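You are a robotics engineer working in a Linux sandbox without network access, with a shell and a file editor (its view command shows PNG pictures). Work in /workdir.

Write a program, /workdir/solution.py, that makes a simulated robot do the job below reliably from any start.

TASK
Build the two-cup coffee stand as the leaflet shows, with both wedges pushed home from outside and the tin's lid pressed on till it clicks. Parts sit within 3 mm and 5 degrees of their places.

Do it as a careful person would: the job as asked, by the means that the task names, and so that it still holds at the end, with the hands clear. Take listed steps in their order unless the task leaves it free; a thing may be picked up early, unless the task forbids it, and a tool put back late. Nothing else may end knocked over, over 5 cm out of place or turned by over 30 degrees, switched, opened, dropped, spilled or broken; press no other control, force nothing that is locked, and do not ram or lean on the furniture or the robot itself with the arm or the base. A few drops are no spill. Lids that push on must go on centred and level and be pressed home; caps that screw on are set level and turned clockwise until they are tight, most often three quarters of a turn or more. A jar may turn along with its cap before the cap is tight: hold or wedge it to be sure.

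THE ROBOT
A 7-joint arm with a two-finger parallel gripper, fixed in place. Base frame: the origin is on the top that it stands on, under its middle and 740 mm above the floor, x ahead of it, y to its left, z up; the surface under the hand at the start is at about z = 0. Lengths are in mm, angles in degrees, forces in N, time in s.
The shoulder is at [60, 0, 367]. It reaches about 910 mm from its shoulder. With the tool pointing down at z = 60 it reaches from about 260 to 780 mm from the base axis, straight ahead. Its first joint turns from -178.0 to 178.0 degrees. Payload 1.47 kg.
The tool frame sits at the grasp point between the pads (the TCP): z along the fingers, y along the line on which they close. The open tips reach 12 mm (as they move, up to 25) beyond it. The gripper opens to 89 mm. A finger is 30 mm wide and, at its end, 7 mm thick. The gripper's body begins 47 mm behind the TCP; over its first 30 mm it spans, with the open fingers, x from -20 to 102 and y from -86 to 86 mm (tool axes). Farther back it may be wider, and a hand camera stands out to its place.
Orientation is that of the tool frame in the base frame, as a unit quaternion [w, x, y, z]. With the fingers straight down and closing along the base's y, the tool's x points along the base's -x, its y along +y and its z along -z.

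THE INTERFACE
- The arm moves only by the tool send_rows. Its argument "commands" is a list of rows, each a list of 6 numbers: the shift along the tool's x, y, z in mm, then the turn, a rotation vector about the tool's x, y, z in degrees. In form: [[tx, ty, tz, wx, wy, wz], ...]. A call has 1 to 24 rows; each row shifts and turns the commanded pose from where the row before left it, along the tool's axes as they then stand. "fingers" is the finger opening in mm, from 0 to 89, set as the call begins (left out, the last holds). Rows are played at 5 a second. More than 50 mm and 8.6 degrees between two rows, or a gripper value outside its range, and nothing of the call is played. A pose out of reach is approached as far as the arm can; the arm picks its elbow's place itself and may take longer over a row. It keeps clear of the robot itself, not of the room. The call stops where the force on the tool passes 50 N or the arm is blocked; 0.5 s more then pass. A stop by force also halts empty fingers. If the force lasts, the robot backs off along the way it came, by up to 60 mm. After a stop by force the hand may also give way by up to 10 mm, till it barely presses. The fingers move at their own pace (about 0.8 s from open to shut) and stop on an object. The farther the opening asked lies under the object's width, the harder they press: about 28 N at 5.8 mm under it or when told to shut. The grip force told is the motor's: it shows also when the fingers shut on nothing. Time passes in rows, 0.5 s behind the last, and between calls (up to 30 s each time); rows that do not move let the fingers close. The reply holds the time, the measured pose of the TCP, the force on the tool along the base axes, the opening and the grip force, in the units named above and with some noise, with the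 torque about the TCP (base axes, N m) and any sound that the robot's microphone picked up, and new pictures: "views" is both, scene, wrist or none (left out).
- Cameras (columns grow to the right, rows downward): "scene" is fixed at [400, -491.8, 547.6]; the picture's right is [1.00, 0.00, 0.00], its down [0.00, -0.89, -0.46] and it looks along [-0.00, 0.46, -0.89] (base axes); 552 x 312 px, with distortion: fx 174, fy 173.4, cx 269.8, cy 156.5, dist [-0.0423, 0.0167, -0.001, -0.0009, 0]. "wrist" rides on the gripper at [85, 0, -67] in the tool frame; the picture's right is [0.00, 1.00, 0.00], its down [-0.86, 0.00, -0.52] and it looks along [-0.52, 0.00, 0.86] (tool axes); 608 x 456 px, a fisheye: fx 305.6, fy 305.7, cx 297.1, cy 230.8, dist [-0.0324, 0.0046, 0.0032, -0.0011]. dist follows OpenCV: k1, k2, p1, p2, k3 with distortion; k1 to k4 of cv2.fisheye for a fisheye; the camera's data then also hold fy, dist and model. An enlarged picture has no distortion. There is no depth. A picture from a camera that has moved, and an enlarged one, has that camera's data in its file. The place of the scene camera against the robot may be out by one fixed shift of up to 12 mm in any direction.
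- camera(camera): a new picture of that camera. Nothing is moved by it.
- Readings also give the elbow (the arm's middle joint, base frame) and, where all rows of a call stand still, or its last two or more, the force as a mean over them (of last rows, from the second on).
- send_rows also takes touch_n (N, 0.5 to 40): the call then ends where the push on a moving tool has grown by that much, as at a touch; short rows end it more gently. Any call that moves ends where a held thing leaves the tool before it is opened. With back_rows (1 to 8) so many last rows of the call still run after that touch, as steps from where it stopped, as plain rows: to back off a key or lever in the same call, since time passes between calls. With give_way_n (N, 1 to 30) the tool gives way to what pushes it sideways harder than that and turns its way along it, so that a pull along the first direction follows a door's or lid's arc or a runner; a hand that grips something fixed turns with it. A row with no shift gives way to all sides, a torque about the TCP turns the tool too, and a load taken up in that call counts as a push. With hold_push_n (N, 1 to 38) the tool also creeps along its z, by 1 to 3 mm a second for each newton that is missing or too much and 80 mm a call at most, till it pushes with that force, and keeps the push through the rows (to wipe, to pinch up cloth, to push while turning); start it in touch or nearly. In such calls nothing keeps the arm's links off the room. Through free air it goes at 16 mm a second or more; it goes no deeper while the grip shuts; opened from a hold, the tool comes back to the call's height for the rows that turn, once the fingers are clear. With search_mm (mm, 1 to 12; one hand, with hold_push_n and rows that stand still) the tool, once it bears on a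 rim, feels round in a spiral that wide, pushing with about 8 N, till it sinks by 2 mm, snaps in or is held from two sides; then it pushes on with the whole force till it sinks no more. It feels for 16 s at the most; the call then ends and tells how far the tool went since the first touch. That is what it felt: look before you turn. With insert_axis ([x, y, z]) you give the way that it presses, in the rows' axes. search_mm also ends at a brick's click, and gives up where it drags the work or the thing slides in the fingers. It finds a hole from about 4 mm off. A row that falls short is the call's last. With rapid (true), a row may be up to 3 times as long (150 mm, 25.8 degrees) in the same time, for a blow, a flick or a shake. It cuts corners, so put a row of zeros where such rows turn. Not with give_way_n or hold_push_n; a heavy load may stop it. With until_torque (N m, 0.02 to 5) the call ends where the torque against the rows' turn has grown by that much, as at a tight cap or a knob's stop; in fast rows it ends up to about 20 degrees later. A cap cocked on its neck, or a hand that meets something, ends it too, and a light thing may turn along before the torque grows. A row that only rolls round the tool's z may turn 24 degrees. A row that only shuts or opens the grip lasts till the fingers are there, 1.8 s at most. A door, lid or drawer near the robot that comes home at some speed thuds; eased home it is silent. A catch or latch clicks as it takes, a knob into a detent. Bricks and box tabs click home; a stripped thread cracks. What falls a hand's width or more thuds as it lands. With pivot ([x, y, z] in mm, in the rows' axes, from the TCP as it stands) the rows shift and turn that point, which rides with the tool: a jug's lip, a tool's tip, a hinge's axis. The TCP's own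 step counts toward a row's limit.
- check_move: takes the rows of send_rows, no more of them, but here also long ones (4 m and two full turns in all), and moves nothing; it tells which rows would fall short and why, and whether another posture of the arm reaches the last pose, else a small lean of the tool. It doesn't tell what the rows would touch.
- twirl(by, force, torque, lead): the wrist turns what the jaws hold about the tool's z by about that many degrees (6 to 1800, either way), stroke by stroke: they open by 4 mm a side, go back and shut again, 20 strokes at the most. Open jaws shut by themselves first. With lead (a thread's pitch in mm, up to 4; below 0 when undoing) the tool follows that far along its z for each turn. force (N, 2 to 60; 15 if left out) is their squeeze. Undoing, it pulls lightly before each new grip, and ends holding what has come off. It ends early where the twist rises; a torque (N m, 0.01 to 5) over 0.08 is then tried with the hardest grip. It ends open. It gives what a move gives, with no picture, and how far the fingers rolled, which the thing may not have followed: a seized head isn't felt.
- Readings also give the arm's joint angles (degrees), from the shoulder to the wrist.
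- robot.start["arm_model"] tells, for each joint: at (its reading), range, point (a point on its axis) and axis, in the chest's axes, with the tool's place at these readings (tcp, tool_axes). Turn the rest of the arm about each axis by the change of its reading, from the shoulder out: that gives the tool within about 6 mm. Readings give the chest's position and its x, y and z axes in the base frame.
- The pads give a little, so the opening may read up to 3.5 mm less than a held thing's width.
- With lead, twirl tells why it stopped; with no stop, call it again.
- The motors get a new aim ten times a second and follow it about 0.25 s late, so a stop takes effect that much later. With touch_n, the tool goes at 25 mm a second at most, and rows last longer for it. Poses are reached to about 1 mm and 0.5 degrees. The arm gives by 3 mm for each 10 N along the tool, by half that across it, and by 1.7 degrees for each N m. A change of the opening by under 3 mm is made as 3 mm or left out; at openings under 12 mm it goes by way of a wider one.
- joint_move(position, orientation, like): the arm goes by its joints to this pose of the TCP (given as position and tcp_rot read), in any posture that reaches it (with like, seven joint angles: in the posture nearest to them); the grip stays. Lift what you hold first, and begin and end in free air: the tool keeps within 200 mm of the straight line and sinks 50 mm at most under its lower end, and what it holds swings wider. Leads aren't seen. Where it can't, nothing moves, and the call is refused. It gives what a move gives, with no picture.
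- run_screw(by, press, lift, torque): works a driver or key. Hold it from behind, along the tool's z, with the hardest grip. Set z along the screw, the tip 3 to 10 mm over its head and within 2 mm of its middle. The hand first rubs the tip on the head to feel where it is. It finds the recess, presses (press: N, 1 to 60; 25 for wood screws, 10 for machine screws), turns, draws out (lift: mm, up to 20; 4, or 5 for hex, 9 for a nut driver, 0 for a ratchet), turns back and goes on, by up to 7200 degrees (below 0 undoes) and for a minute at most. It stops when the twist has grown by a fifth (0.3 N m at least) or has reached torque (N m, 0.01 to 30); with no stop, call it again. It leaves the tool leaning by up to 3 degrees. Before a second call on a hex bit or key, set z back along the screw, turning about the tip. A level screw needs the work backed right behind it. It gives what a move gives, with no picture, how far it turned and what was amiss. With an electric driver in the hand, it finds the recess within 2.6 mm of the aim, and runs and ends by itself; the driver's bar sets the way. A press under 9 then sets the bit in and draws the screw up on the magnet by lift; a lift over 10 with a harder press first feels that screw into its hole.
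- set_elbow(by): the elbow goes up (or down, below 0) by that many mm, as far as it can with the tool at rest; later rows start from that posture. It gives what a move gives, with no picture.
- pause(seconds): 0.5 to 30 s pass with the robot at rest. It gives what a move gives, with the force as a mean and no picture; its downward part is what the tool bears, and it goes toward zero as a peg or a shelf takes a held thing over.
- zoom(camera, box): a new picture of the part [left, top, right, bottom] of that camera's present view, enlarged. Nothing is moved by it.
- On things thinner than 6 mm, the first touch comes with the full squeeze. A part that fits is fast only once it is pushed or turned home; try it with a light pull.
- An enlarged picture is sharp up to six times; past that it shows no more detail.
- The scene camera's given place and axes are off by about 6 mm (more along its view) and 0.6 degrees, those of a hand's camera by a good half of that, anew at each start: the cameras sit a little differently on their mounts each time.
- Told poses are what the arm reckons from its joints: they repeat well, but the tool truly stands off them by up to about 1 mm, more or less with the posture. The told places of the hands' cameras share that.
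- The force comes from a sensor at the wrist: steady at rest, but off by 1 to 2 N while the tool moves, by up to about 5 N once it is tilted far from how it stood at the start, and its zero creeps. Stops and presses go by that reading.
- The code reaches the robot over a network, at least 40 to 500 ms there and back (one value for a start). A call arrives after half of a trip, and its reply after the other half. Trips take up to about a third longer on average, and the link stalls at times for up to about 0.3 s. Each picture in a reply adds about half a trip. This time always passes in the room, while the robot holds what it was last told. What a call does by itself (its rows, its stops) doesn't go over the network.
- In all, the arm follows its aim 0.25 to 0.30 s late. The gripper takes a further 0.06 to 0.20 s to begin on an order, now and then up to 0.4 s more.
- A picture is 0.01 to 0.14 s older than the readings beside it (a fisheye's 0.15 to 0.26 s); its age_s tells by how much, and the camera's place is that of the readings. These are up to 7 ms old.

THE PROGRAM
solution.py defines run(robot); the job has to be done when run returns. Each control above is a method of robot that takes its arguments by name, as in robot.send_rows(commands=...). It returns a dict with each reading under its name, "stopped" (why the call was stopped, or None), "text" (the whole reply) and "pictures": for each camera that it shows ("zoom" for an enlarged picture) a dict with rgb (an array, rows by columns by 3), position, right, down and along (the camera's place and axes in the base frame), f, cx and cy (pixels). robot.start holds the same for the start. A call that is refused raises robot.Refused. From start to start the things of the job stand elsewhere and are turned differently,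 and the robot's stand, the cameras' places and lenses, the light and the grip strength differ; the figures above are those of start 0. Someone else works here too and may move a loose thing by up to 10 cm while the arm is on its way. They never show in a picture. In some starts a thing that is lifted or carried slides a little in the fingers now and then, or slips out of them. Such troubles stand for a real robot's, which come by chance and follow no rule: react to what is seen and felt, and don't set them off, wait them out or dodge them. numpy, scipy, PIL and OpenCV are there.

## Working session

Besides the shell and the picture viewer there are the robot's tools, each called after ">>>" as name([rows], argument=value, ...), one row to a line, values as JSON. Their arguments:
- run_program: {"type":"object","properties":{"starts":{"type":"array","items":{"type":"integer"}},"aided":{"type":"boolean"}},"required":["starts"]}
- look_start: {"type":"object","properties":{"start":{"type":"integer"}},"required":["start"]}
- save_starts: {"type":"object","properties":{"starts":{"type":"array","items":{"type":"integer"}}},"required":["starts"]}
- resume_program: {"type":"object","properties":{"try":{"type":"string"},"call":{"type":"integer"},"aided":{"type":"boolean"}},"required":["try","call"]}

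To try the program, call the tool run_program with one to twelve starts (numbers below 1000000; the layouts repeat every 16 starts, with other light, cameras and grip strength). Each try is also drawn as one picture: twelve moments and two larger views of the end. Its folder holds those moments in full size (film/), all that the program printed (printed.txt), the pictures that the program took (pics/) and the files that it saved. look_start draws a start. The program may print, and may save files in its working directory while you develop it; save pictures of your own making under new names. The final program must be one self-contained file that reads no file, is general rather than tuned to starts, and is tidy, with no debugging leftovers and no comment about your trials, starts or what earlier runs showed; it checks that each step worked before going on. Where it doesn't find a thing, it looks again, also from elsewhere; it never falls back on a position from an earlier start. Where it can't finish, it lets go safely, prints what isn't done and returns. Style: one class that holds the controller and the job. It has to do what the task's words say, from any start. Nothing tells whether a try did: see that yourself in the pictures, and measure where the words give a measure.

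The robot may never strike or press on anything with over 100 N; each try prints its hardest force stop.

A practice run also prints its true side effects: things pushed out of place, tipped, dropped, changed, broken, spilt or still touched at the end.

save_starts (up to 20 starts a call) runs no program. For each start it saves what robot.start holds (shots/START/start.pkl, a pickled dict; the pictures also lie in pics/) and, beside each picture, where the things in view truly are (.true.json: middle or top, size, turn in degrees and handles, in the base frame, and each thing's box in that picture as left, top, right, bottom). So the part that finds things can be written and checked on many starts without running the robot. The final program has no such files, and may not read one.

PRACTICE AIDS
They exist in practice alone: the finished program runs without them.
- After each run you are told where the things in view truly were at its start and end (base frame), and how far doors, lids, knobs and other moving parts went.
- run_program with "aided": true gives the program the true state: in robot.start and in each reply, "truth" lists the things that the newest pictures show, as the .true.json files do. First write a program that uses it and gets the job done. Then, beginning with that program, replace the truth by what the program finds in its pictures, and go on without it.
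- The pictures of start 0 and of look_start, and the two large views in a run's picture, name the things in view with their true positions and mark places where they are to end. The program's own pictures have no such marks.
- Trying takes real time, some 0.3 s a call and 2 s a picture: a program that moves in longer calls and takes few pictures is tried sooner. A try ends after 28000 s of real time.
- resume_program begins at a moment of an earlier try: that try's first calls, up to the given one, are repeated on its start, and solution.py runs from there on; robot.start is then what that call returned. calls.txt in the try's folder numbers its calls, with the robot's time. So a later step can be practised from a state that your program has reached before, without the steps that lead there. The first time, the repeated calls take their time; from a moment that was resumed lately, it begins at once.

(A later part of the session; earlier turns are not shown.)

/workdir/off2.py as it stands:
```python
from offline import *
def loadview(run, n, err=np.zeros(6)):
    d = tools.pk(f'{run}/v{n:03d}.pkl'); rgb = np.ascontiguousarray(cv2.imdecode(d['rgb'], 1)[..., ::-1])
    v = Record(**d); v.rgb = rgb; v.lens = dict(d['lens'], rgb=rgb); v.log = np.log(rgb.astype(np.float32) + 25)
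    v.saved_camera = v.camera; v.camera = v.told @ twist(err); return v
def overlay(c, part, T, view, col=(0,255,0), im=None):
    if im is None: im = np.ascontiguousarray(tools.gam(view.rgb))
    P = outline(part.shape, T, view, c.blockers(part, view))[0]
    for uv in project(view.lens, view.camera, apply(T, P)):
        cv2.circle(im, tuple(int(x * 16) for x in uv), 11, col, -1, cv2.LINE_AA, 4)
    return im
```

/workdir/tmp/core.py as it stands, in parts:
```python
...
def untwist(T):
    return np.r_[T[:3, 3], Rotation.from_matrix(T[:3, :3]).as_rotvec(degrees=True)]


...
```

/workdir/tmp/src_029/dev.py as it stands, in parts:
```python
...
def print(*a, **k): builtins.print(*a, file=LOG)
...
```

View /workdir/tmp/a.png

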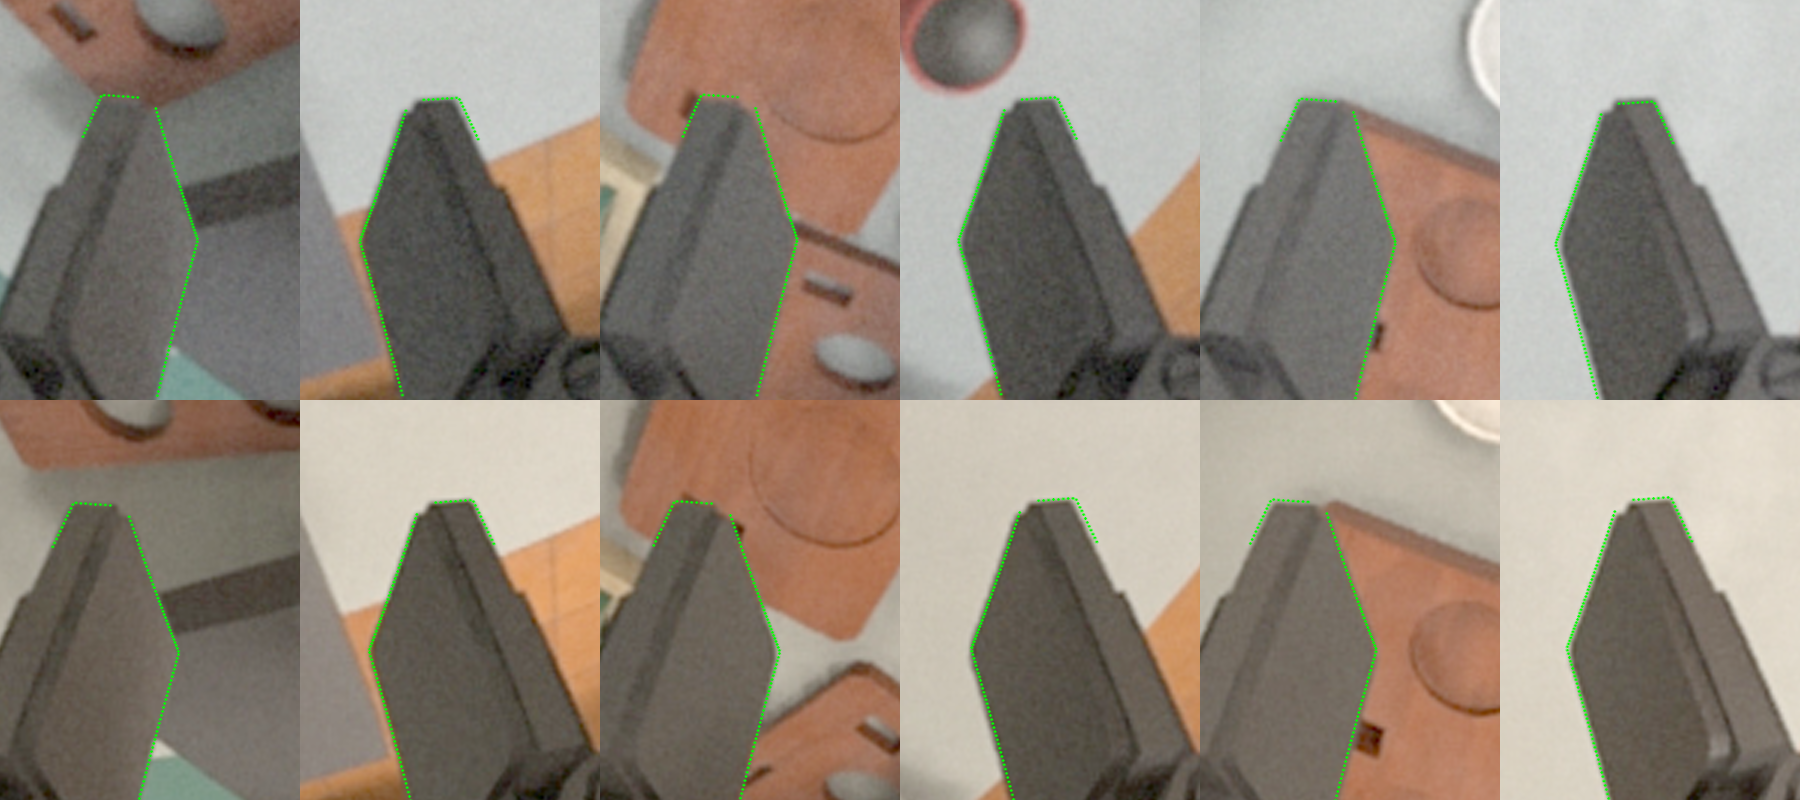

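```bash
cd /workdir && python - <<'P'
from off2 import *
for r in ('runs/029_start7','runs/029_start4'):
    M=[]
    for n in range(1,95):
        d=tools.pk(f'{r}/v{n:03d}.pkl')
        if 'dist' in d['lens'] or 1: M.append((n,d['lens'].get('model'),inv(d['tool'])@d['told'],d['lens']))
    m0=M[2][2]
    X=np.array([untwist(inv(m0)@m[2]) for m in M]); print(X[:14]); print(X.std(0)); print({k:v for k,v in M[20][3].items()})
P
```

```text
[[ 0.74 -0.19 -0.36  0.15 -0.22 -0.07]
 [ 0.59 -0.29 -0.22 -0.01 -0.13  0.04]
 [ 0.   -0.    0.   -0.   -0.   -0.  ]
 [ 0.54  0.12 -0.25  0.    0.02 -0.02]
 [ 0.38 -0.36 -0.56  0.22  0.11  0.06]
 [ 0.4  -0.46 -0.58  0.21  0.1   0.06]
 [ 0.47 -0.35 -0.16 -0.07  0.02  0.01]
 [ 0.47 -0.35 -0.16 -0.07  0.01  0.  ]
 [ 0.99  0.18 -0.43  0.02 -0.14 -0.07]
 [ 0.99  0.26 -0.49  0.03 -0.13 -0.08]
 [ 0.89 -0.31 -0.22  0.17 -0.28 -0.07]
 [ 0.89 -0.28 -0.31  0.15 -0.28 -0.07]
 [ 0.5   0.03 -0.53  0.07 -0.19 -0.07]
 [ 0.58 -0.32 -0.74 -0.03  0.01 -0.  ]]
[0.26 0.2  0.2  0.09 0.1  0.07]
{'position': array([ 315.8, -492.4,  384.2]), 'right': array([-0.89, -0.46,  0.  ]), 'down': array([-0.45,  0.88,  0.14]), 'along': array([-0.07,  0.12, -0.99]), 'f': 1908.7, 'cx': 320.9, 'cy': 612.9, 'age_s': 0.203}
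[[ 0.05  0.21  0.14 -0.07 -0.07  0.02]
 [-0.25 -0.11  0.47 -0.06  0.12  0.04]
 [ 0.    0.    0.    0.   -0.   -0.  ]
 [ 0.27  0.25  0.35 -0.07  0.05  0.02]
 [ 0.05  0.01  0.18 -0.11 -0.1   0.  ]
 [ 0.05  0.05 -0.01 -0.13 -0.11 -0.  ]
 [ 0.06 -0.05  0.15 -0.06 -0.08 -0.05]
 [-0.04  0.06 -0.02 -0.05 -0.09 -0.06]
 [-0.12  0.36  0.34 -0.   -0.07 -0.08]
 [-0.12  0.44  0.28  0.   -0.07 -0.08]
 [ 0.21 -0.19 -0.02 -0.09 -0.09 -0.01]
 [ 0.21 -0.19 -0.02 -0.1  -0.09 -0.01]
 [ 0.38  0.14  0.43 -0.08 -0.09 -0.05]
 [-0.12  0.13  0.33 -0.05  0.06 -0.04]]
[0.21 0.19 0.22 0.07 0.07 0.06]
{'position': array([ 290.8, -501.3,  383.4]), 'right': array([-0.91, -0.42,  0.  ]), 'down': array([-0.41,  0.9 ,  0.14]), 'along': array([-0.06,  0.13, -0.99]), 'f': 1874.5, 'cx': 297.9, 'cy': 643.0, 'age_s': 0.244}
```

```bash
cd /workdir && ls && wc -l src/* && cat src/a_geometry.py
```

```text
__pycache__
basic.py
ed.py
eng.py
ikk.py
kin.py
log.sh
m1.py
m2.py
m3.py
m4.py
m5.py
m6.py
m7.py
mk.sh
off2.py
offline.py
pics
runs
sheet.py
shots
solution.py
src
start0
tmp
tools.py
  348 src/a_geometry.py
  127 src/b2_colour.py
   92 src/b_vision.py
  395 src/c_class.py
  341 src/d_job.py
   90 src/dev.py
   56 src/dev_aided.py
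   21 src/dev_collect.py
   45 src/dev_run.py
   19 src/dev_x1.py
   19 src/dev_x2.py
   17 src/dev_x3.py
    4 src/z_run.py
 1574 total
"""Builds the two-cup coffee stand.

Every part is found by its colour, then measured by fitting its edges to enlarged pictures of the wrist camera,
which is first calibrated on the stand's base. A part is measured again in the hand, felt into its seat, and
checked in a last picture. Lengths are in mm, angles in degrees; poses are 4 x 4 matrices in the base frame.
"""
from functools import lru_cache
from types import SimpleNamespace as Record

import cv2
import numpy as np
from numpy.linalg import inv, norm
from scipy.ndimage import gaussian_filter1d
from scipy.optimize import minimize
from scipy.spatial import ConvexHull
from scipy.spatial.transform import Rotation


# ---------------------------------------------------------------- poses

def pose(x=0, y=0, z=0, yaw=0, pitch=0, roll=0):
    T = np.eye(4)
    T[:3, :3] = Rotation.from_euler("ZYX", [yaw, pitch, roll], degrees=True).as_matrix()
    T[:3, 3] = x, y, z
    return T


def twist(six):
    """The pose made of a shift and a rotation vector."""
    T = np.eye(4)
    T[:3, :3] = Rotation.from_rotvec(six[3:], degrees=True).as_matrix()
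    T[:3, 3] = six[:3]
    return T


def untwist(T):
    return np.r_[T[:3, 3], Rotation.from_matrix(T[:3, :3]).as_rotvec(degrees=True)]


def apply(T, points):
    return np.asarray(points, float) @ T[:3, :3].T + T[:3, 3]


def shifted(T, by):
    T = T.copy()
    T[:3, 3] += by
    return T


def raised(T, by):
    return shifted(T, [0, 0, by])


def between(A, B, share):
    return A @ twist(share * untwist(inv(A) @ B))


def yaw_of(T):
    return np.degrees(np.arctan2(T[1, 0], T[0, 0]))


def tilt_of(T):
    return np.degrees(np.arccos(np.clip(T[2, 2], -1, 1)))


def wrap(angle):
    return (angle + 180) % 360 - 180


def unit(vectors):
    return vectors / (norm(vectors, axis=-1, keepdims=True) + 1e-12)


def pointing_down(yaw, lean=0):
    """The tool's attitude: camera towards yaw + 180, wrist leaning towards the camera's side."""
    return pose(yaw=yaw, pitch=-lean) @ np.diag([-1., 1., -1., 1.])


def rows_along(start, goal, pace):
    """The rows of send_rows for a straight move."""
    step = untwist(inv(start) @ goal)
    count = int(max(1, np.ceil(norm(step[:3]) / pace), np.ceil(norm(step[3:]) / 8)))
    stops = [between(start, goal, i / count) for i in range(count + 1)]
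    return [untwist(inv(a) @ b).tolist() for a, b in zip(stops, stops[1:])]


# ---------------------------------------------------------------- shapes

def ring(radius, z, x=0, y=0, sides=48):
    angles = np.arange(sides) * 2 * np.pi / sides
    return np.c_[x + radius * np.cos(angles), y + radius * np.sin(angles), np.full(sides, z)]


def lathe(*profile, sides=48):
    return np.vstack([ring(radius, z, sides=sides) for radius, z in profile])


def rect(x0, x1, y0, y1, z, chamfer=0):
    c = chamfer
    corners = [(x0 + c, y0), (x1 - c, y0), (x1, y0 + c), (x1, y1 - c), (x1 - c, y1), (x0 + c, y1), (x0, y1 - c),
               (x0, y0 + c)]
    return np.array([(x, y, z) for x, y in corners[::1 if chamfer else 2]], float)


def box(x0, x1, y0, y1, z0, z1, chamfer=0):
    return np.vstack([rect(x0, x1, y0, y1, z0, chamfer), rect(x0, x1, y0, y1, z1, chamfer)])


def prism(profile, half_width):
    return np.array([(x, side * half_width, z) for x, z in profile for side in (-1, 1)], float)


def depth_outside(points, planes):
    return (points @ planes[:, :3].T + planes[:, 3]).max(axis=1)


def solid(pieces, rims=(), step=1.5):
    """A shape of convex pieces and rims of holes, with points along its edges and the faces that meet there."""
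    edges, planes = [], []
    for owner, corners in enumerate(pieces):
        hull = ConvexHull(corners)
        planes.append(np.unique(hull.equations.round(4), axis=0))
        normals = hull.equations[:, :3]
        for face, (triangle, neighbours) in enumerate(zip(hull.simplices, hull.neighbors)):
            for opposite, other in enumerate(neighbours):
                if other > face and normals[face] @ normals[other] < 0.9999:
                    a, b = corners[np.delete(triangle, opposite)]
                    edges.append([*a, *b, *normals[face], *normals[other], owner])
    for rim in rims:
        up = unit(np.cross(rim[0] - rim.mean(0), rim[1] - rim.mean(0)))
        edges += [[*a, *b, *up, *unit(np.cross(up, b - a)), -1] for a, b in zip(rim, np.roll(rim, -1, 0))]
    edges = np.array(edges)
    counts = np.maximum(1, np.round(norm(edges[:, 3:6] - edges[:, :3], axis=1) / step)).astype(int)
    share = np.concatenate([(np.arange(n) + 0.5) / n for n in counts])[:, None]
    edges = np.repeat(edges, counts, axis=0)
    points = edges[:, :3] * (1 - share) + edges[:, 3:6] * share
    keep = np.ones(len(points), bool)
    for owner, piece in enumerate(planes):
        keep &= np.isin(edges[:, 12], (owner, -1)) | (depth_outside(points, piece) > 0.2)
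    edges, corners = edges[keep], np.vstack(pieces)
    middle = (corners.min(0) + corners.max(0)) / 2
    return Record(points=points[keep], along=unit(edges[:, 3:6] - edges[:, :3]), face=edges[:, 6:9],
                  other_face=edges[:, 9:12], rim=edges[:, 12] < 0, planes=planes, pieces=pieces, corners=corners,
                  middle=middle, radius=norm(corners - middle, axis=1).max())


def hidden(points, eye, planes, margin):
    """Which points the convex piece, grown by margin, hides from the eye."""
    slope = (eye - points) @ planes[:, :3].T
    cut = (margin - points @ planes[:, :3].T - planes[:, 3]) / np.where(np.abs(slope) < 1e-9, 1e-9, slope)
    return np.where(slope < 0, cut, 0).max(1).clip(min=0) < np.where(slope >= 0, cut, 1).min(1).clip(max=1)


def gap(shape_a, A, shape_b, B, enough):
    """About how far two shapes are apart, up to enough."""
    least = enough
    if norm(apply(A, shape_a.middle) - apply(B, shape_b.middle)) > shape_a.radius + shape_b.radius + enough:
        return least
    for one, other, T in ((shape_a, shape_b, inv(B) @ A), (shape_b, shape_a, inv(A) @ B)):
        points = apply(T, one.points[::1 + len(one.points) // 700])
        for corners, planes in zip(other.pieces, other.planes):
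            near = points[((points > corners.min(0) - least) & (points < corners.max(0) + least)).all(1)]
            if len(near):
                least = min(least, depth_outside(near, planes).min())
    return least


def tip_reach(opening):
    """How far the finger tips stand beyond the TCP."""
    return 55 * np.sqrt(1 - (0.645 - (89 - opening) / 110) ** 2) - 29.6


@lru_cache(None)
def hand_shape(opening, with_camera=True):
    tip, y = tip_reach(opening), opening / 2
    linkage = [(y + 2, tip - 42), (y + 16, tip - 42), (y + 43, tip - 72), (y + 43, tip - 86), (30, -95), (20, -55)]
    finger = [box(-15, 15, y, y + 7, tip - 42, tip), box(-9, 9, y + 7, y + 12.5, tip - 45, tip - 10),
              prism(linkage, 13)[:, [1, 0, 2]]]
    pieces = finger + [piece * [1, -1, 1] for piece in finger]
    pieces.append(np.vstack([rect(-23, 23, -51, 51, -49), rect(-36, 36, -54, 54, -150), rect(-38, 38, -38, 38, -170)]))
    if with_camera:
        pieces += [prism([(36, -135), (36, -115), (72, -78), (92, -62), (104, -72), (112, -95), (90, -108)], 16),
                   box(-62, -33, -22, 22, -128, -84), lathe((46, -170), (46, -295), sides=12)]
    return solid(pieces, step=5)


def fingertips_shape():
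    """The tips of the wide open fingers, exact enough to calibrate the camera on."""
    finger = [box(-14, 14, 44.9, 47, -24, 10.7), box(-15, 15, 47, 52.7, -24, 11.2), box(-9, 9, 52.7, 57.5, -24, 1.5)]
    shape = solid(finger + [piece * [1, -1, 1] for piece in finger], step=0.7)
    x, y, z = np.abs(shape.points[:, 0]), np.abs(shape.points[:, 1]), shape.points[:, 2]
    keep = (x > 10) & (y > 52.6) & (z > 3) | (y > 47.1) & (z > 11.1) | (y < 45) & ((z > 10.6) | (shape.points[:, 0] < 0) & (z > -18))
    for name in ("points", "along", "face", "other_face", "rim"):
        setattr(shape, name, getattr(shape, name)[keep])
    return shape


# The parts' own axes are those they have on the stand: x to its back, z up.
def base_shape():
    rims = [ring(36.5, 0, -18, y) for y in (-10, 80)] + [rect(4.4, 39.6, y - 9.6, y + 9.6, 0) for y in (-65, 135)]
    return solid([box(-67.5, 67.5, -165, 165, -25, 0, 8)], rims + [ring(28.2, 0, -24, -126), ring(5.8, 0, 40, -126, 24)])


def board_shape():
    rims = [ring(26.5, 14, -15.5, y) for y in (-45, 45)] + [rect(1, 30, y - 9.6, y + 9.6, 14) for y in (-100, 100)]
    return solid([box(-57.5, 57.5, -130, 130, 0, 14, 7)], rims + [rect(35, 42, -20.5, 20.5, 14)])


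def upright_shape():
    pieces = [box(-17, 17, -9, 9, -16, 0), prism([(-29, 0), (-29, 23), (-17, 51.5), (29, 51.5), (29, 0)], 9),
              box(-17, 29, -9, 9, 51.5, 107), prism([(-17, 107), (-29, 137), (-29, 161.5), (11.5, 161.5), (11.5, 107)], 9),
              box(11.5, 20.6, -9, 9, 107, 133.4), box(20.6, 29, -9, 9, 107, 161.5),
              np.vstack([box(-23, 5, -9, 9, 161.5, 199), rect(-20.5, 2.5, -6.5, 6.5, 203)])]
    hole = np.array([(-14.6, 9, 174.3), (-14.6, 9, 189.3), (-3.6, 9, 189.3), (-3.6, 9, 174.3)])
    return solid(pieces, [hole, hole[::-1] * [1, -1, 1]])


def crest_shape():
    arc = [(45 * np.cos(a), 7.4 + 39.7 * np.sin(a)) for a in np.linspace(0, np.pi, 15)]
    return solid([prism([(-45, 0), (45, 0)] + arc, 3)[:, [1, 0, 2]], box(-3, 3, -20, 20, -12, 0)])


def cup_shape():
    handle = [apply(pose(-27 - 19 * np.sin(a), 0, 33 + 17 * np.cos(a), pitch=90 - np.degrees(a)), ring(2.9, 0, sides=12))
              for a in np.linspace(0.1, np.pi - 0.1, 13)]
    return solid([lathe((27.5, 0), (28, 58)), np.vstack(handle)], [ring(24.9, 58)])


def sock_shape():
    handle = np.vstack([ring(r, x, 9, 0, 16) for r, x in ((4, -40), (6, -43), (6, -77), (4, -80))])[:, [2, 1, 0]]
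    return solid([lathe((27, 0), (27, 3), (24, 4.5)), handle], [ring(19.4, 4.5)])


SHAPES = {
    "base": base_shape(),
    "dish": solid([lathe((34, 0), (35, 15))], [ring(31.9, 15)]),
    "cup": cup_shape(),
    "tin": solid([lathe((27, 0), (27, 62))], [ring(23.9, 62)]),
    "scoop": solid([lathe((5, 0), (5, 81), sides=24),
                    lathe((17, -4.9), (15, 5.1), (7.9, 11.2), sides=32)[:, [2, 1, 0]] + [0, 0, 97.6]]),
    "lid": solid([lathe((28, 6), (28, 10.2)), lathe((8, 10.2), (10.1, 26.2), (3, 28), sides=24),
                  lathe((23, 0), (23.5, 6))]),
    "upright": upright_shape(),
    "rail": solid([box(-4, 4, -126, 126, 20, 48), box(-4, 4, -90.5, 90.5, 0, 20), box(-4, 4, 109.5, 126, 0, 20),
                   box(-4, 4, -126, -109.5, 0, 20)]),
    "board": board_shape(),
    "wedge": solid([box(-15.8, -0.2, -6.8, 6.8, 0.2, 23.8),
                    np.vstack([prism([(-1, 0), (-1, 12.8), (29.1, 0), (29.1, 9.6)], 5.1), prism([(36.2, 0), (36.2, 7.1)], 3)])],
                   step=1),
    "crest": crest_shape(),
    "collar": solid([lathe((30, 12), (30, 21)), lathe((24.7, 0), (26, 12))], [ring(22.9, 21)]),
    "sock": sock_shape(),
    "parts rack": solid([box(-20, 100, -140, 140, -12, 10)], step=5),
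    "sock rack": solid([box(-34, 34, -100, 100, -12, 0), box(-34, 34, -100, -84, -110, -12),
                        box(-34, 34, 84, 100, -110, -12)], step=5),
    "robot": solid([box(-142, 152, -142, 232, 62, 112), box(-110, 110, -100, 190, 0, 62),
                    lathe((70, 112), (70, 430), sides=16) + [60, 0, 0]], step=8),
}
FINGERTIPS = fingertips_shape()
ROUND = ("dish", "tin", "lid", "collar")
TURNS = {**dict.fromkeys(ROUND, (0,)), **dict.fromkeys(("cup", "sock"), (0, 4, -4, 8, -8)), "wedge": (0, 8, -8, 16, -16)}
BASE_TOP = 27.8
SHOULDER = np.array([60., 0., 367.])

# The points of the table over which the camera looks for things.
SCAN = [(270, y) for y in (150, -100, -350, -600)]

# The racks and what they hold, seen from the rack.
RACKS = {
    "full parts rack": [("parts rack", pose()), ("rail", pose()), ("scoop", pose(70, -112, -7)),
                        ("crest", pose(70, -40, 12.5)), ("upright", pose(65, 35, 10.5)), ("upright", pose(65, 100, 10.5))],
    "full sock rack": [("sock rack", pose()), ("sock", pose(y=-43)), ("sock", pose(y=43))],
}
SHAPES.update({rack: solid([apply(T, piece) for kind, T in held for piece in SHAPES[kind].pieces])
               for rack, held in RACKS.items()})

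# Each part's kind and its place, seen from the middle of the base's top, in the leaflet's order.
STEPS = [
    ("dish", pose(-18, 80, -3.3)), ("dish", pose(-18, -10, -3.3)),
    ("cup", pose(-18, 80, -0.2)), ("cup", pose(-18, -10, -0.2)),
    ("tin", pose(-24, -126, -8)),
    ("scoop", pose(40, -126, -18)), ("lid", pose(-24, -126, 48)),
    ("upright", pose(22, -65, 0)), ("upright", pose(22, 135, 0)),
    ("rail", pose(38, 35, 113.5)),
    ("board", pose(-2.5, 35, 161.5)),
    ("wedge", pose(12.9, 144, 175.5, -90)), ("wedge", pose(12.9, -74, 175.5, 90)),
    ("crest", pose(36, 35, 175.5)),
    ("collar", pose(-18, 80, 163.5)), ("collar", pose(-18, -10, 163.5)),
    ("sock", pose(-18, 80, 184.5)), ("sock", pose(-18, -10, 184.5)),
]

# How a kind goes in: from what height over its seat, below what height nothing can catch it any more,
# the height of its leading end in its own axes, and the push that sends it home.
FITS = {
    "dish": Record(depth=3.5, inside=1.8, lead=0, push=4),
    "cup": Record(depth=12, inside=5, lead=0, push=4),
    "tin": Record(depth=8, inside=5, lead=0, push=8),
    "scoop": Record(depth=18, inside=14, lead=0, push=6),
    "lid": Record(depth=6, inside=4.5, lead=0, push=38),
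    "upright": Record(depth=16, inside=12, lead=-16, push=20),
    "rail": Record(depth=48, inside=22, lead=10, push=15),
    "board": Record(depth=42, inside=30, lead=0, push=15),
    "crest": Record(depth=12, inside=8, lead=-12, push=15),
    "collar": Record(depth=12, inside=7, lead=0, push=15),
    "sock": Record(depth=92, inside=10, lead=0, push=4),
}
SEARCH = [(0, 0), (0, 0)] + [spot[:2] for radius, sides in ((0.8, 6), (1.6, 10)) for spot in ring(radius, 0, sides=sides)]


def grips_for(kind):
    """The ways to hold a kind, best first. Those that are not final serve only to fetch it to a better spot."""
    def ways(tips, width, opening, yaws, leans=(0,), cost=0, final=True):
        return [Record(T=pose(*tips) @ pointing_down(yaw, lean) @ pose(z=-tip_reach(width - 2)), width=width,
                       opening=opening, lean=lean, final=final,
                       cost=cost + abs(lean) / 3 + (0 if kind in ROUND else 4 * rank))
                for rank, yaw in enumerate(yaws) for lean in leans]

    around = range(0, 360, 15)
    steep = (20, -20, 30, -30, 40, -40, 50, -50)
    if kind == "dish":
        grips = ways((0, 0, 7), 70, 84, around) + ways((0, 0, 8), 70, 84, around, (-15, 15, -25, 25), 30, False)
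    elif kind == "cup":
        grips = ways((0, 0, 30), 56, 72, (0, 180), (0, 15, -15, 30, -30))
    elif kind == "tin":
        grips = ways((0, 0, 32), 54, 72, around, (0, 15, -15, 30, -30))
    elif kind == "scoop":
        grips = ways((3.1, 0, 84), 16, 32, (90, -90))
    elif kind == "lid":
        grips = ways((0, 0, 12), 20, 36, around) + ways((0, 0, 18), 20, 36, around, (20, -20, 30, -30), 30, False)
    elif kind == "upright":
        grips = ways((-9, 0, 170), 18, 36, (180, 0))
    elif kind == "rail":
        grips = ways((0, 30, 28), 8, 26, (-90,)) + ways((0, -30, 28), 8, 26, (90,))
    elif kind == "board":
        grips = (ways((-15.5, 0, 2), 46, 60, (180, 0)) + ways((-21.5, 0, 9.5), 41, 60, (180,), (25,), 30, False)
                 + ways((-9.5, 0, 9.5), 41, 60, (0,), (25,), 34, False))
    elif kind == "wedge":
        grips = (ways((-8, 0, 14.5), 16, 30, (90, -90)) + ways((-8, 0, 15), 14, 30, (0, 180), (0,) + steep, 30, False)
                 + ways((-8, 0, 18), 16, 30, (90, -90), steep[:4], 36, False)
                 + ways((16, 0, 12), 10, 26, (180,), (30, 40), 45, False)
                 + ways((16, 0, 14), 10, 26, (0,), (-40, -52), 45, False))
    elif kind == "crest":
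        grips = ways((0, 0, 22), 6, 24, (90, -90))
    elif kind == "collar":
        grips = ways((0, 0, 13), 60, 76, around) + ways((0, 0, 12), 60, 76, around, (-15, 15, -25, 25, -32, 32), 30, False)
    else:
        grips = ways((-58, 0, 0), 12, 30, (180, 0), (0, -15, 15, -25, 25))
    return sorted(grips, key=lambda grip: grip.cost)
```

```bash
cd /workdir && cat src/b_vision.py src/b2_colour.py
```

```text
# ---------------------------------------------------------------- pictures

def camera_pose(picture):
    T = np.eye(4)
    T[:3, :3] = Rotation.from_matrix(np.c_[picture["right"], picture["down"], picture["along"]]).as_matrix()
    T[:3, 3] = picture["position"]
    return T


def project(lens, camera, points):
    """The pixels of points, through the fisheye or in an enlarged picture."""
    local = (np.asarray(points, float) - camera[:3, 3]) @ camera[:3, :3]
    flat, depth = local[..., :2], local[..., 2:]
    if lens.get("model") == "fisheye":
        angle = np.arctan2(norm(flat, axis=-1, keepdims=True), depth)
        flat = unit(flat) * angle * np.polyval([*lens["dist"][::-1], 1], angle ** 2)
    else:
        flat = flat / np.maximum(depth, 1)
    return flat * [lens["f"], lens.get("fy", lens["f"])] + [lens["cx"], lens["cy"]]


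def inside(view, pixels, border=5):
    return ((pixels > border) & (pixels < np.array(view.rgb.shape[1::-1]) - 1 - border)).all(-1)


def sample(image, pixels):
    pixels = pixels.astype(np.float32)
    return cv2.remap(image, pixels[..., 0], pixels[..., 1], cv2.INTER_LINEAR, borderMode=cv2.BORDER_REPLICATE)


def outline(shape, T, view, blockers):
    """The edge points of a shape that the view shows, and the directions across and along the edges."""
    eye = apply(inv(T), view.camera[:3, 3])
    sight = unit(eye - shape.points)
    facing, other = (sight * shape.face).sum(1), (sight * shape.other_face).sum(1)
    crease = (facing > 0) & (other > 0) & ((shape.face * shape.other_face).sum(1) < 0.6)
    across = np.cross(shape.along, sight)
    seen = np.flatnonzero(np.where(shape.rim, facing > 0.05, (facing * other < 0) | crease)
                          & (norm(across, axis=1) > 0.2) & (apply(T, shape.points)[:, 2] > -0.5)
                          & inside(view, project(view.lens, view.camera, apply(T, shape.points))))
    for planes in shape.planes:
        seen = seen[~hidden(shape.points[seen], eye, planes, -0.15)]
    for blocker, B, margin in blockers:
        points, eye = apply(inv(B) @ T, shape.points[seen]), apply(inv(B), view.camera[:3, 3])
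        near = np.flatnonzero(norm(np.cross(unit(points - eye), blocker.middle - eye), axis=1) < blocker.radius + margin)
        covered = np.zeros(len(seen), bool)
        for planes in blocker.planes if len(near) else ():
            covered[near] |= hidden(points[near], eye, planes, margin)
        seen = seen[~covered]
    return shape.points[seen], unit(across[seen]), shape.along[seen]


def levers(points, across, frame):
    """How far each edge point goes across its edge, for a unit of each of a frame's six ways to move."""
    return np.hstack([across @ frame[:3, :3], np.radians(np.cross(points - frame[:3, 3], across)) @ frame[:3, :3]])


def edge_offsets(view, points, across, along, doubt):
    """How far across each edge point the likeliest edge of the picture lies, and how clear that is."""
    step = 0.1
    offsets = np.arange(-2.5 * doubt - 0.5, 2.5 * doubt + 0.51, step)
    lines = points[:, None] + offsets[:, None] * across[:, None]
    colours = np.mean([sample(view.log, project(view.lens, view.camera, lines + side * along[:, None]))
                       for side in (-0.5, 0, 0.5)], axis=0)
    blur = max(0.12, 0.7 * np.median(norm(points - view.camera[:3, 3], axis=1)) / view.lens["f"]) / step
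    slope = gaussian_filter1d(colours, blur, axis=1, order=1) * blur * 2.5
    light = slope.mean(2)
    strength = np.sqrt(light ** 2 + 3 * ((slope - light[..., None]) ** 2).sum(2))
    middle = strength[:, 1:-1]
    peak = (middle > strength[:, :-2]) & (middle >= strength[:, 2:]) & (middle > 0.025)
    score = peak * middle / (middle + 0.1) * np.exp(-0.5 * (offsets[1:-1] / doubt) ** 2)
    best = score.argmax(1) + 1
    before, top, after = (strength[np.arange(len(best)), best + i] for i in (-1, 0, 1))
    between_steps = np.clip(0.5 * (before - after) / (before - 2 * top + after - 1e-9), -0.5, 0.5)
    return offsets[best] + step * between_steps, score.max(1)


def edge_maps(view, pixel_size):
    """For eight directions, how clear an edge runs across it near each pixel; and the maps' scale."""
    scale = min(1.0, pixel_size / 0.5)
    image = cv2.GaussianBlur(cv2.resize(view.log, None, fx=scale, fy=scale, interpolation=cv2.INTER_AREA), (0, 0), 0.8)
    light = image.mean(2, keepdims=True)
    image = np.dstack([light, 1.7 * (image - light)])
    dx, dy = cv2.Sobel(image, -1, 1, 0) / 3, cv2.Sobel(image, -1, 0, 1) / 3
    slopes = [norm(np.float32(np.cos(a)) * dx + np.float32(np.sin(a)) * dy, axis=2) for a in np.arange(8) * np.pi / 8]
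    maps = []
    for i in range(8):
        strength = np.maximum(slopes[i] - slopes[(i + 4) % 8] - 0.015, 0)
        maps.append(cv2.GaussianBlur(cv2.dilate(strength / (strength + 0.07), np.ones((3, 3))), (0, 0), 1))
    return np.array(maps), scale


# ---------------------------------------------------------------- colours

def grid(xs, ys, z):
    return np.array([(x, y, z) for x in xs for y in ys], float)


def border(x0, x1, y0, y1, z):
    return np.vstack([grid(np.linspace(x0, x1, 2 + int(x1 - x0) // 10), (y0, y1), z),
                      grid((x0, x1), np.linspace(y0, y1, 2 + int(y1 - y0) // 10), z)])


def discs(radii, z, middles=((0, 0),)):
    return np.vstack([ring(radius, z, x, y, 24) for radius in radii for x, y in middles])


CELL = 2.5
CELLS = np.stack(np.meshgrid(np.arange(-150, 750, CELL), np.arange(-900, 700, CELL), indexing="ij"), -1)
RESTS_AT = {"base": BASE_TOP, "full parts rack": 12, "full sock rack": 110}
SOCK_HOLES = ((0, -43), (0, 43))

# How a kind looks from above: a colour, how much it counts for or against the kind, and level points to test it at.
LOOKS = {
    "base": [("red", 0.5, border(-63, 63, -160, 160, BASE_TOP)), ("red", 0.4, border(-30, 0, -120, 120, BASE_TOP)),
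             ("red", -0.8, border(-72, 72, -170, 170, BASE_TOP)),
             ("dark", 0.2, grid((14, 22, 30), (-68, -62, 132, 138), BASE_TOP))],
    "board": [("red", 1, border(-53, 53, -125, 125, 14)), ("red", -0.7, border(-63, 63, -135, 135, 14)),
              ("red", -0.5, discs((10, 20), 14, ((-15.5, -45), (-15.5, 45))))],
    "dish": [("white", 1, discs((10, 20, 27), 8)), ("white", -1, discs((41,), 8))],
    "cup": [("blue", 0.7, discs((26.5,), 57)), ("blue", 0.4, grid((-35, -40, -45), (0,), 44)),
            ("blue", -0.6, discs((8, 16), 57)), ("blue", -0.3, grid((-39, -45), (-9, 9), 44))],
    "tin": [("red", 1, discs((25.5,), 61)), ("red", -1, discs((8, 16), 61)), ("red", -0.3, discs((34,), 61))],
    "lid": [("yellow", 1, discs((8, 16, 24), 10)), ("yellow", -1, discs((34,), 10))],
    "collar": [("yellow", 1, discs((26.5,), 21)), ("yellow", -1, discs((7, 14), 21)), ("yellow", -0.5, discs((36,), 21))],
    "wedge": [("yellow", 0.6, grid(range(2, 33, 5), (-2, 2), 8)), ("yellow", 0.4, grid((-12, -4), (-4, 4), 21)),
              ("yellow", -1.5, border(-24, 43, -15, 15, 10))],
    "full parts rack": [("green", 0.6, grid((0,), range(-120, 121, 10), 55)),
                        ("green", -0.4, grid((-14, 14), range(-120, 121, 10), 55)),
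                        ("green", -0.3, grid((0,), (-140, -134, 134, 140), 55)),
                        ("yellow", 0.3, grid((70,), range(-70, -9, 10), 55)), ("yellow", 0.2, border(15, 95, -135, -5, 21))],
    "full sock rack": [("white", 0.6, discs((23,), 114, SOCK_HOLES)), ("white", -0.6, discs((8, 34), 114, SOCK_HOLES)),
                       ("yellow", 0.3, border(-30, 30, -95, 95, 110)),
                       ("yellow", 0.2, grid(range(-75, -44, 6), (-43, 43), 119))],
}


def colour_maps(rgb):
    """How much each pixel of a whole picture has of each colour, judged against the table's grey."""
    image = np.log(rgb.astype(np.float32) + 8)
    middle = image[20:300:4, 100:-100:4].reshape(-1, 3)
    greyest = middle[np.ptp(middle, axis=1) - 0.3 * np.minimum(middle[:, 1], 4.6) < -1.05]
    image -= np.median(greyest if len(greyest) else middle, axis=0)
    light = image[..., 1]
    red, blue = image[..., 0] - light, image[..., 2] - light
    hue, strength = np.degrees(np.arctan2(blue, red)), np.hypot(red, blue)

    def rising(value, low, high):
        return np.clip((value - low) / (high - low), 0, 1)

    def tint(middle, width, full):
        return np.exp(-(wrap(hue - middle) / width) ** 4) * rising(strength, 0.4 * full, full)

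    return {"red": tint(-12, 25, 0.35), "yellow": tint(-65, 20, 0.3), "blue": tint(110, 40, 0.18),
            "green": tint(-165, 30, 0.3), "dark": rising(-light, 0.9, 1.4),
            "white": tint(-30, 45, 0.045) * rising(light, -0.05, 0.15) * rising(-strength, -0.32, -0.22)}


def open_pixels(view, things):
    """Where a whole picture shows neither the hand nor one of the things."""
    def paint_out(shape, T):
        for piece in shape.pieces:
            pixels = project(view.lens, view.camera, apply(T, piece))
            cv2.fillConvexPoly(mask, cv2.convexHull(pixels.round().astype(np.int32)), 0)

    mask = np.zeros(view.rgb.shape[:2], np.float32)
    cv2.circle(mask, (round(view.lens["cx"]), round(view.lens["cy"])), round(0.96 * view.lens["f"]), 1, -1)
    paint_out(hand_shape(round(view.width), False), view.tool)
    mask = cv2.erode(mask, np.ones((15, 15)))
    for thing in things:
        paint_out(thing.shape, thing.T)
    return mask


def colour_layer(views, masks, colour, z):
    """How much of a colour the views show at a height over each cell of the table; steep views count most."""
    points, total, weights = np.dstack([CELLS, np.full(CELLS.shape[:2], z)]), 0, 0
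    for view, mask in zip(views, masks):
        pixels = project(view.lens, view.camera, points)
        weight = sample(mask, pixels) * inside(view, pixels, 2) * unit(view.camera[:3, 3] - points)[..., 2] ** 6
        total, weights = total + weight * sample(view.colours[colour], pixels), weights + weight
    return (total / (weights + 0.01)).astype(np.float32)


def likely_poses(kind, views, known):
    """Where whole pictures show the colours of a kind, apart from the known things; the likeliest pose first."""
    masks = [open_pixels(view, known) for view in views]
    looks = [(colour_layer(views, masks, colour, points[0, 2]), weight, points) for colour, weight, points in LOOKS[kind]]
    half = int(max(norm(points[:, :2], axis=1).max() for _, _, points in looks) / CELL) + 1

    def score_map(yaw):
        scores = 0
        for layer, weight, points in looks:
            kernel = np.zeros((2 * half + 1, 2 * half + 1), np.float32)
            cells = np.round(apply(pose(yaw=yaw), points)[:, :2] / CELL).astype(int) + half
            np.add.at(kernel, tuple(cells.T), weight / len(points))
            scores = scores + cv2.filter2D(layer, -1, kernel, borderType=cv2.BORDER_CONSTANT)
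        return scores

    def misfit(place):
        T = pose(*(place[:2] - CELLS[0, 0]), yaw=place[2])
        return -sum(weight * sample(layer, apply(T, points)[None, :, 1::-1] / CELL).mean() for layer, weight, points in looks)

    best, yaws = np.zeros((2, *CELLS.shape[:2]))
    for yaw in (0,) if kind in ROUND else range(0, 360, 6 if half > 40 else 12):
        scores = score_map(yaw)
        yaws[scores > best] = yaw
        best = np.maximum(best, scores)
    for _ in range(4):
        cell = np.unravel_index(best.argmax(), best.shape)
        if best[cell] < 0.45:
            return
        place = np.r_[CELLS[cell], yaws[cell]]
        best[norm(CELLS - place[:2], axis=2) < 0.7 * CELL * half] = 0
        place = minimize(misfit, place, method="Nelder-Mead",
                         options={"initial_simplex": place + 2 * np.eye(4, 3, -1), "xatol": 0.2, "fatol": 1e-3}).x
        yield pose(*place[:2], RESTS_AT.get(kind, 0), place[2])
```

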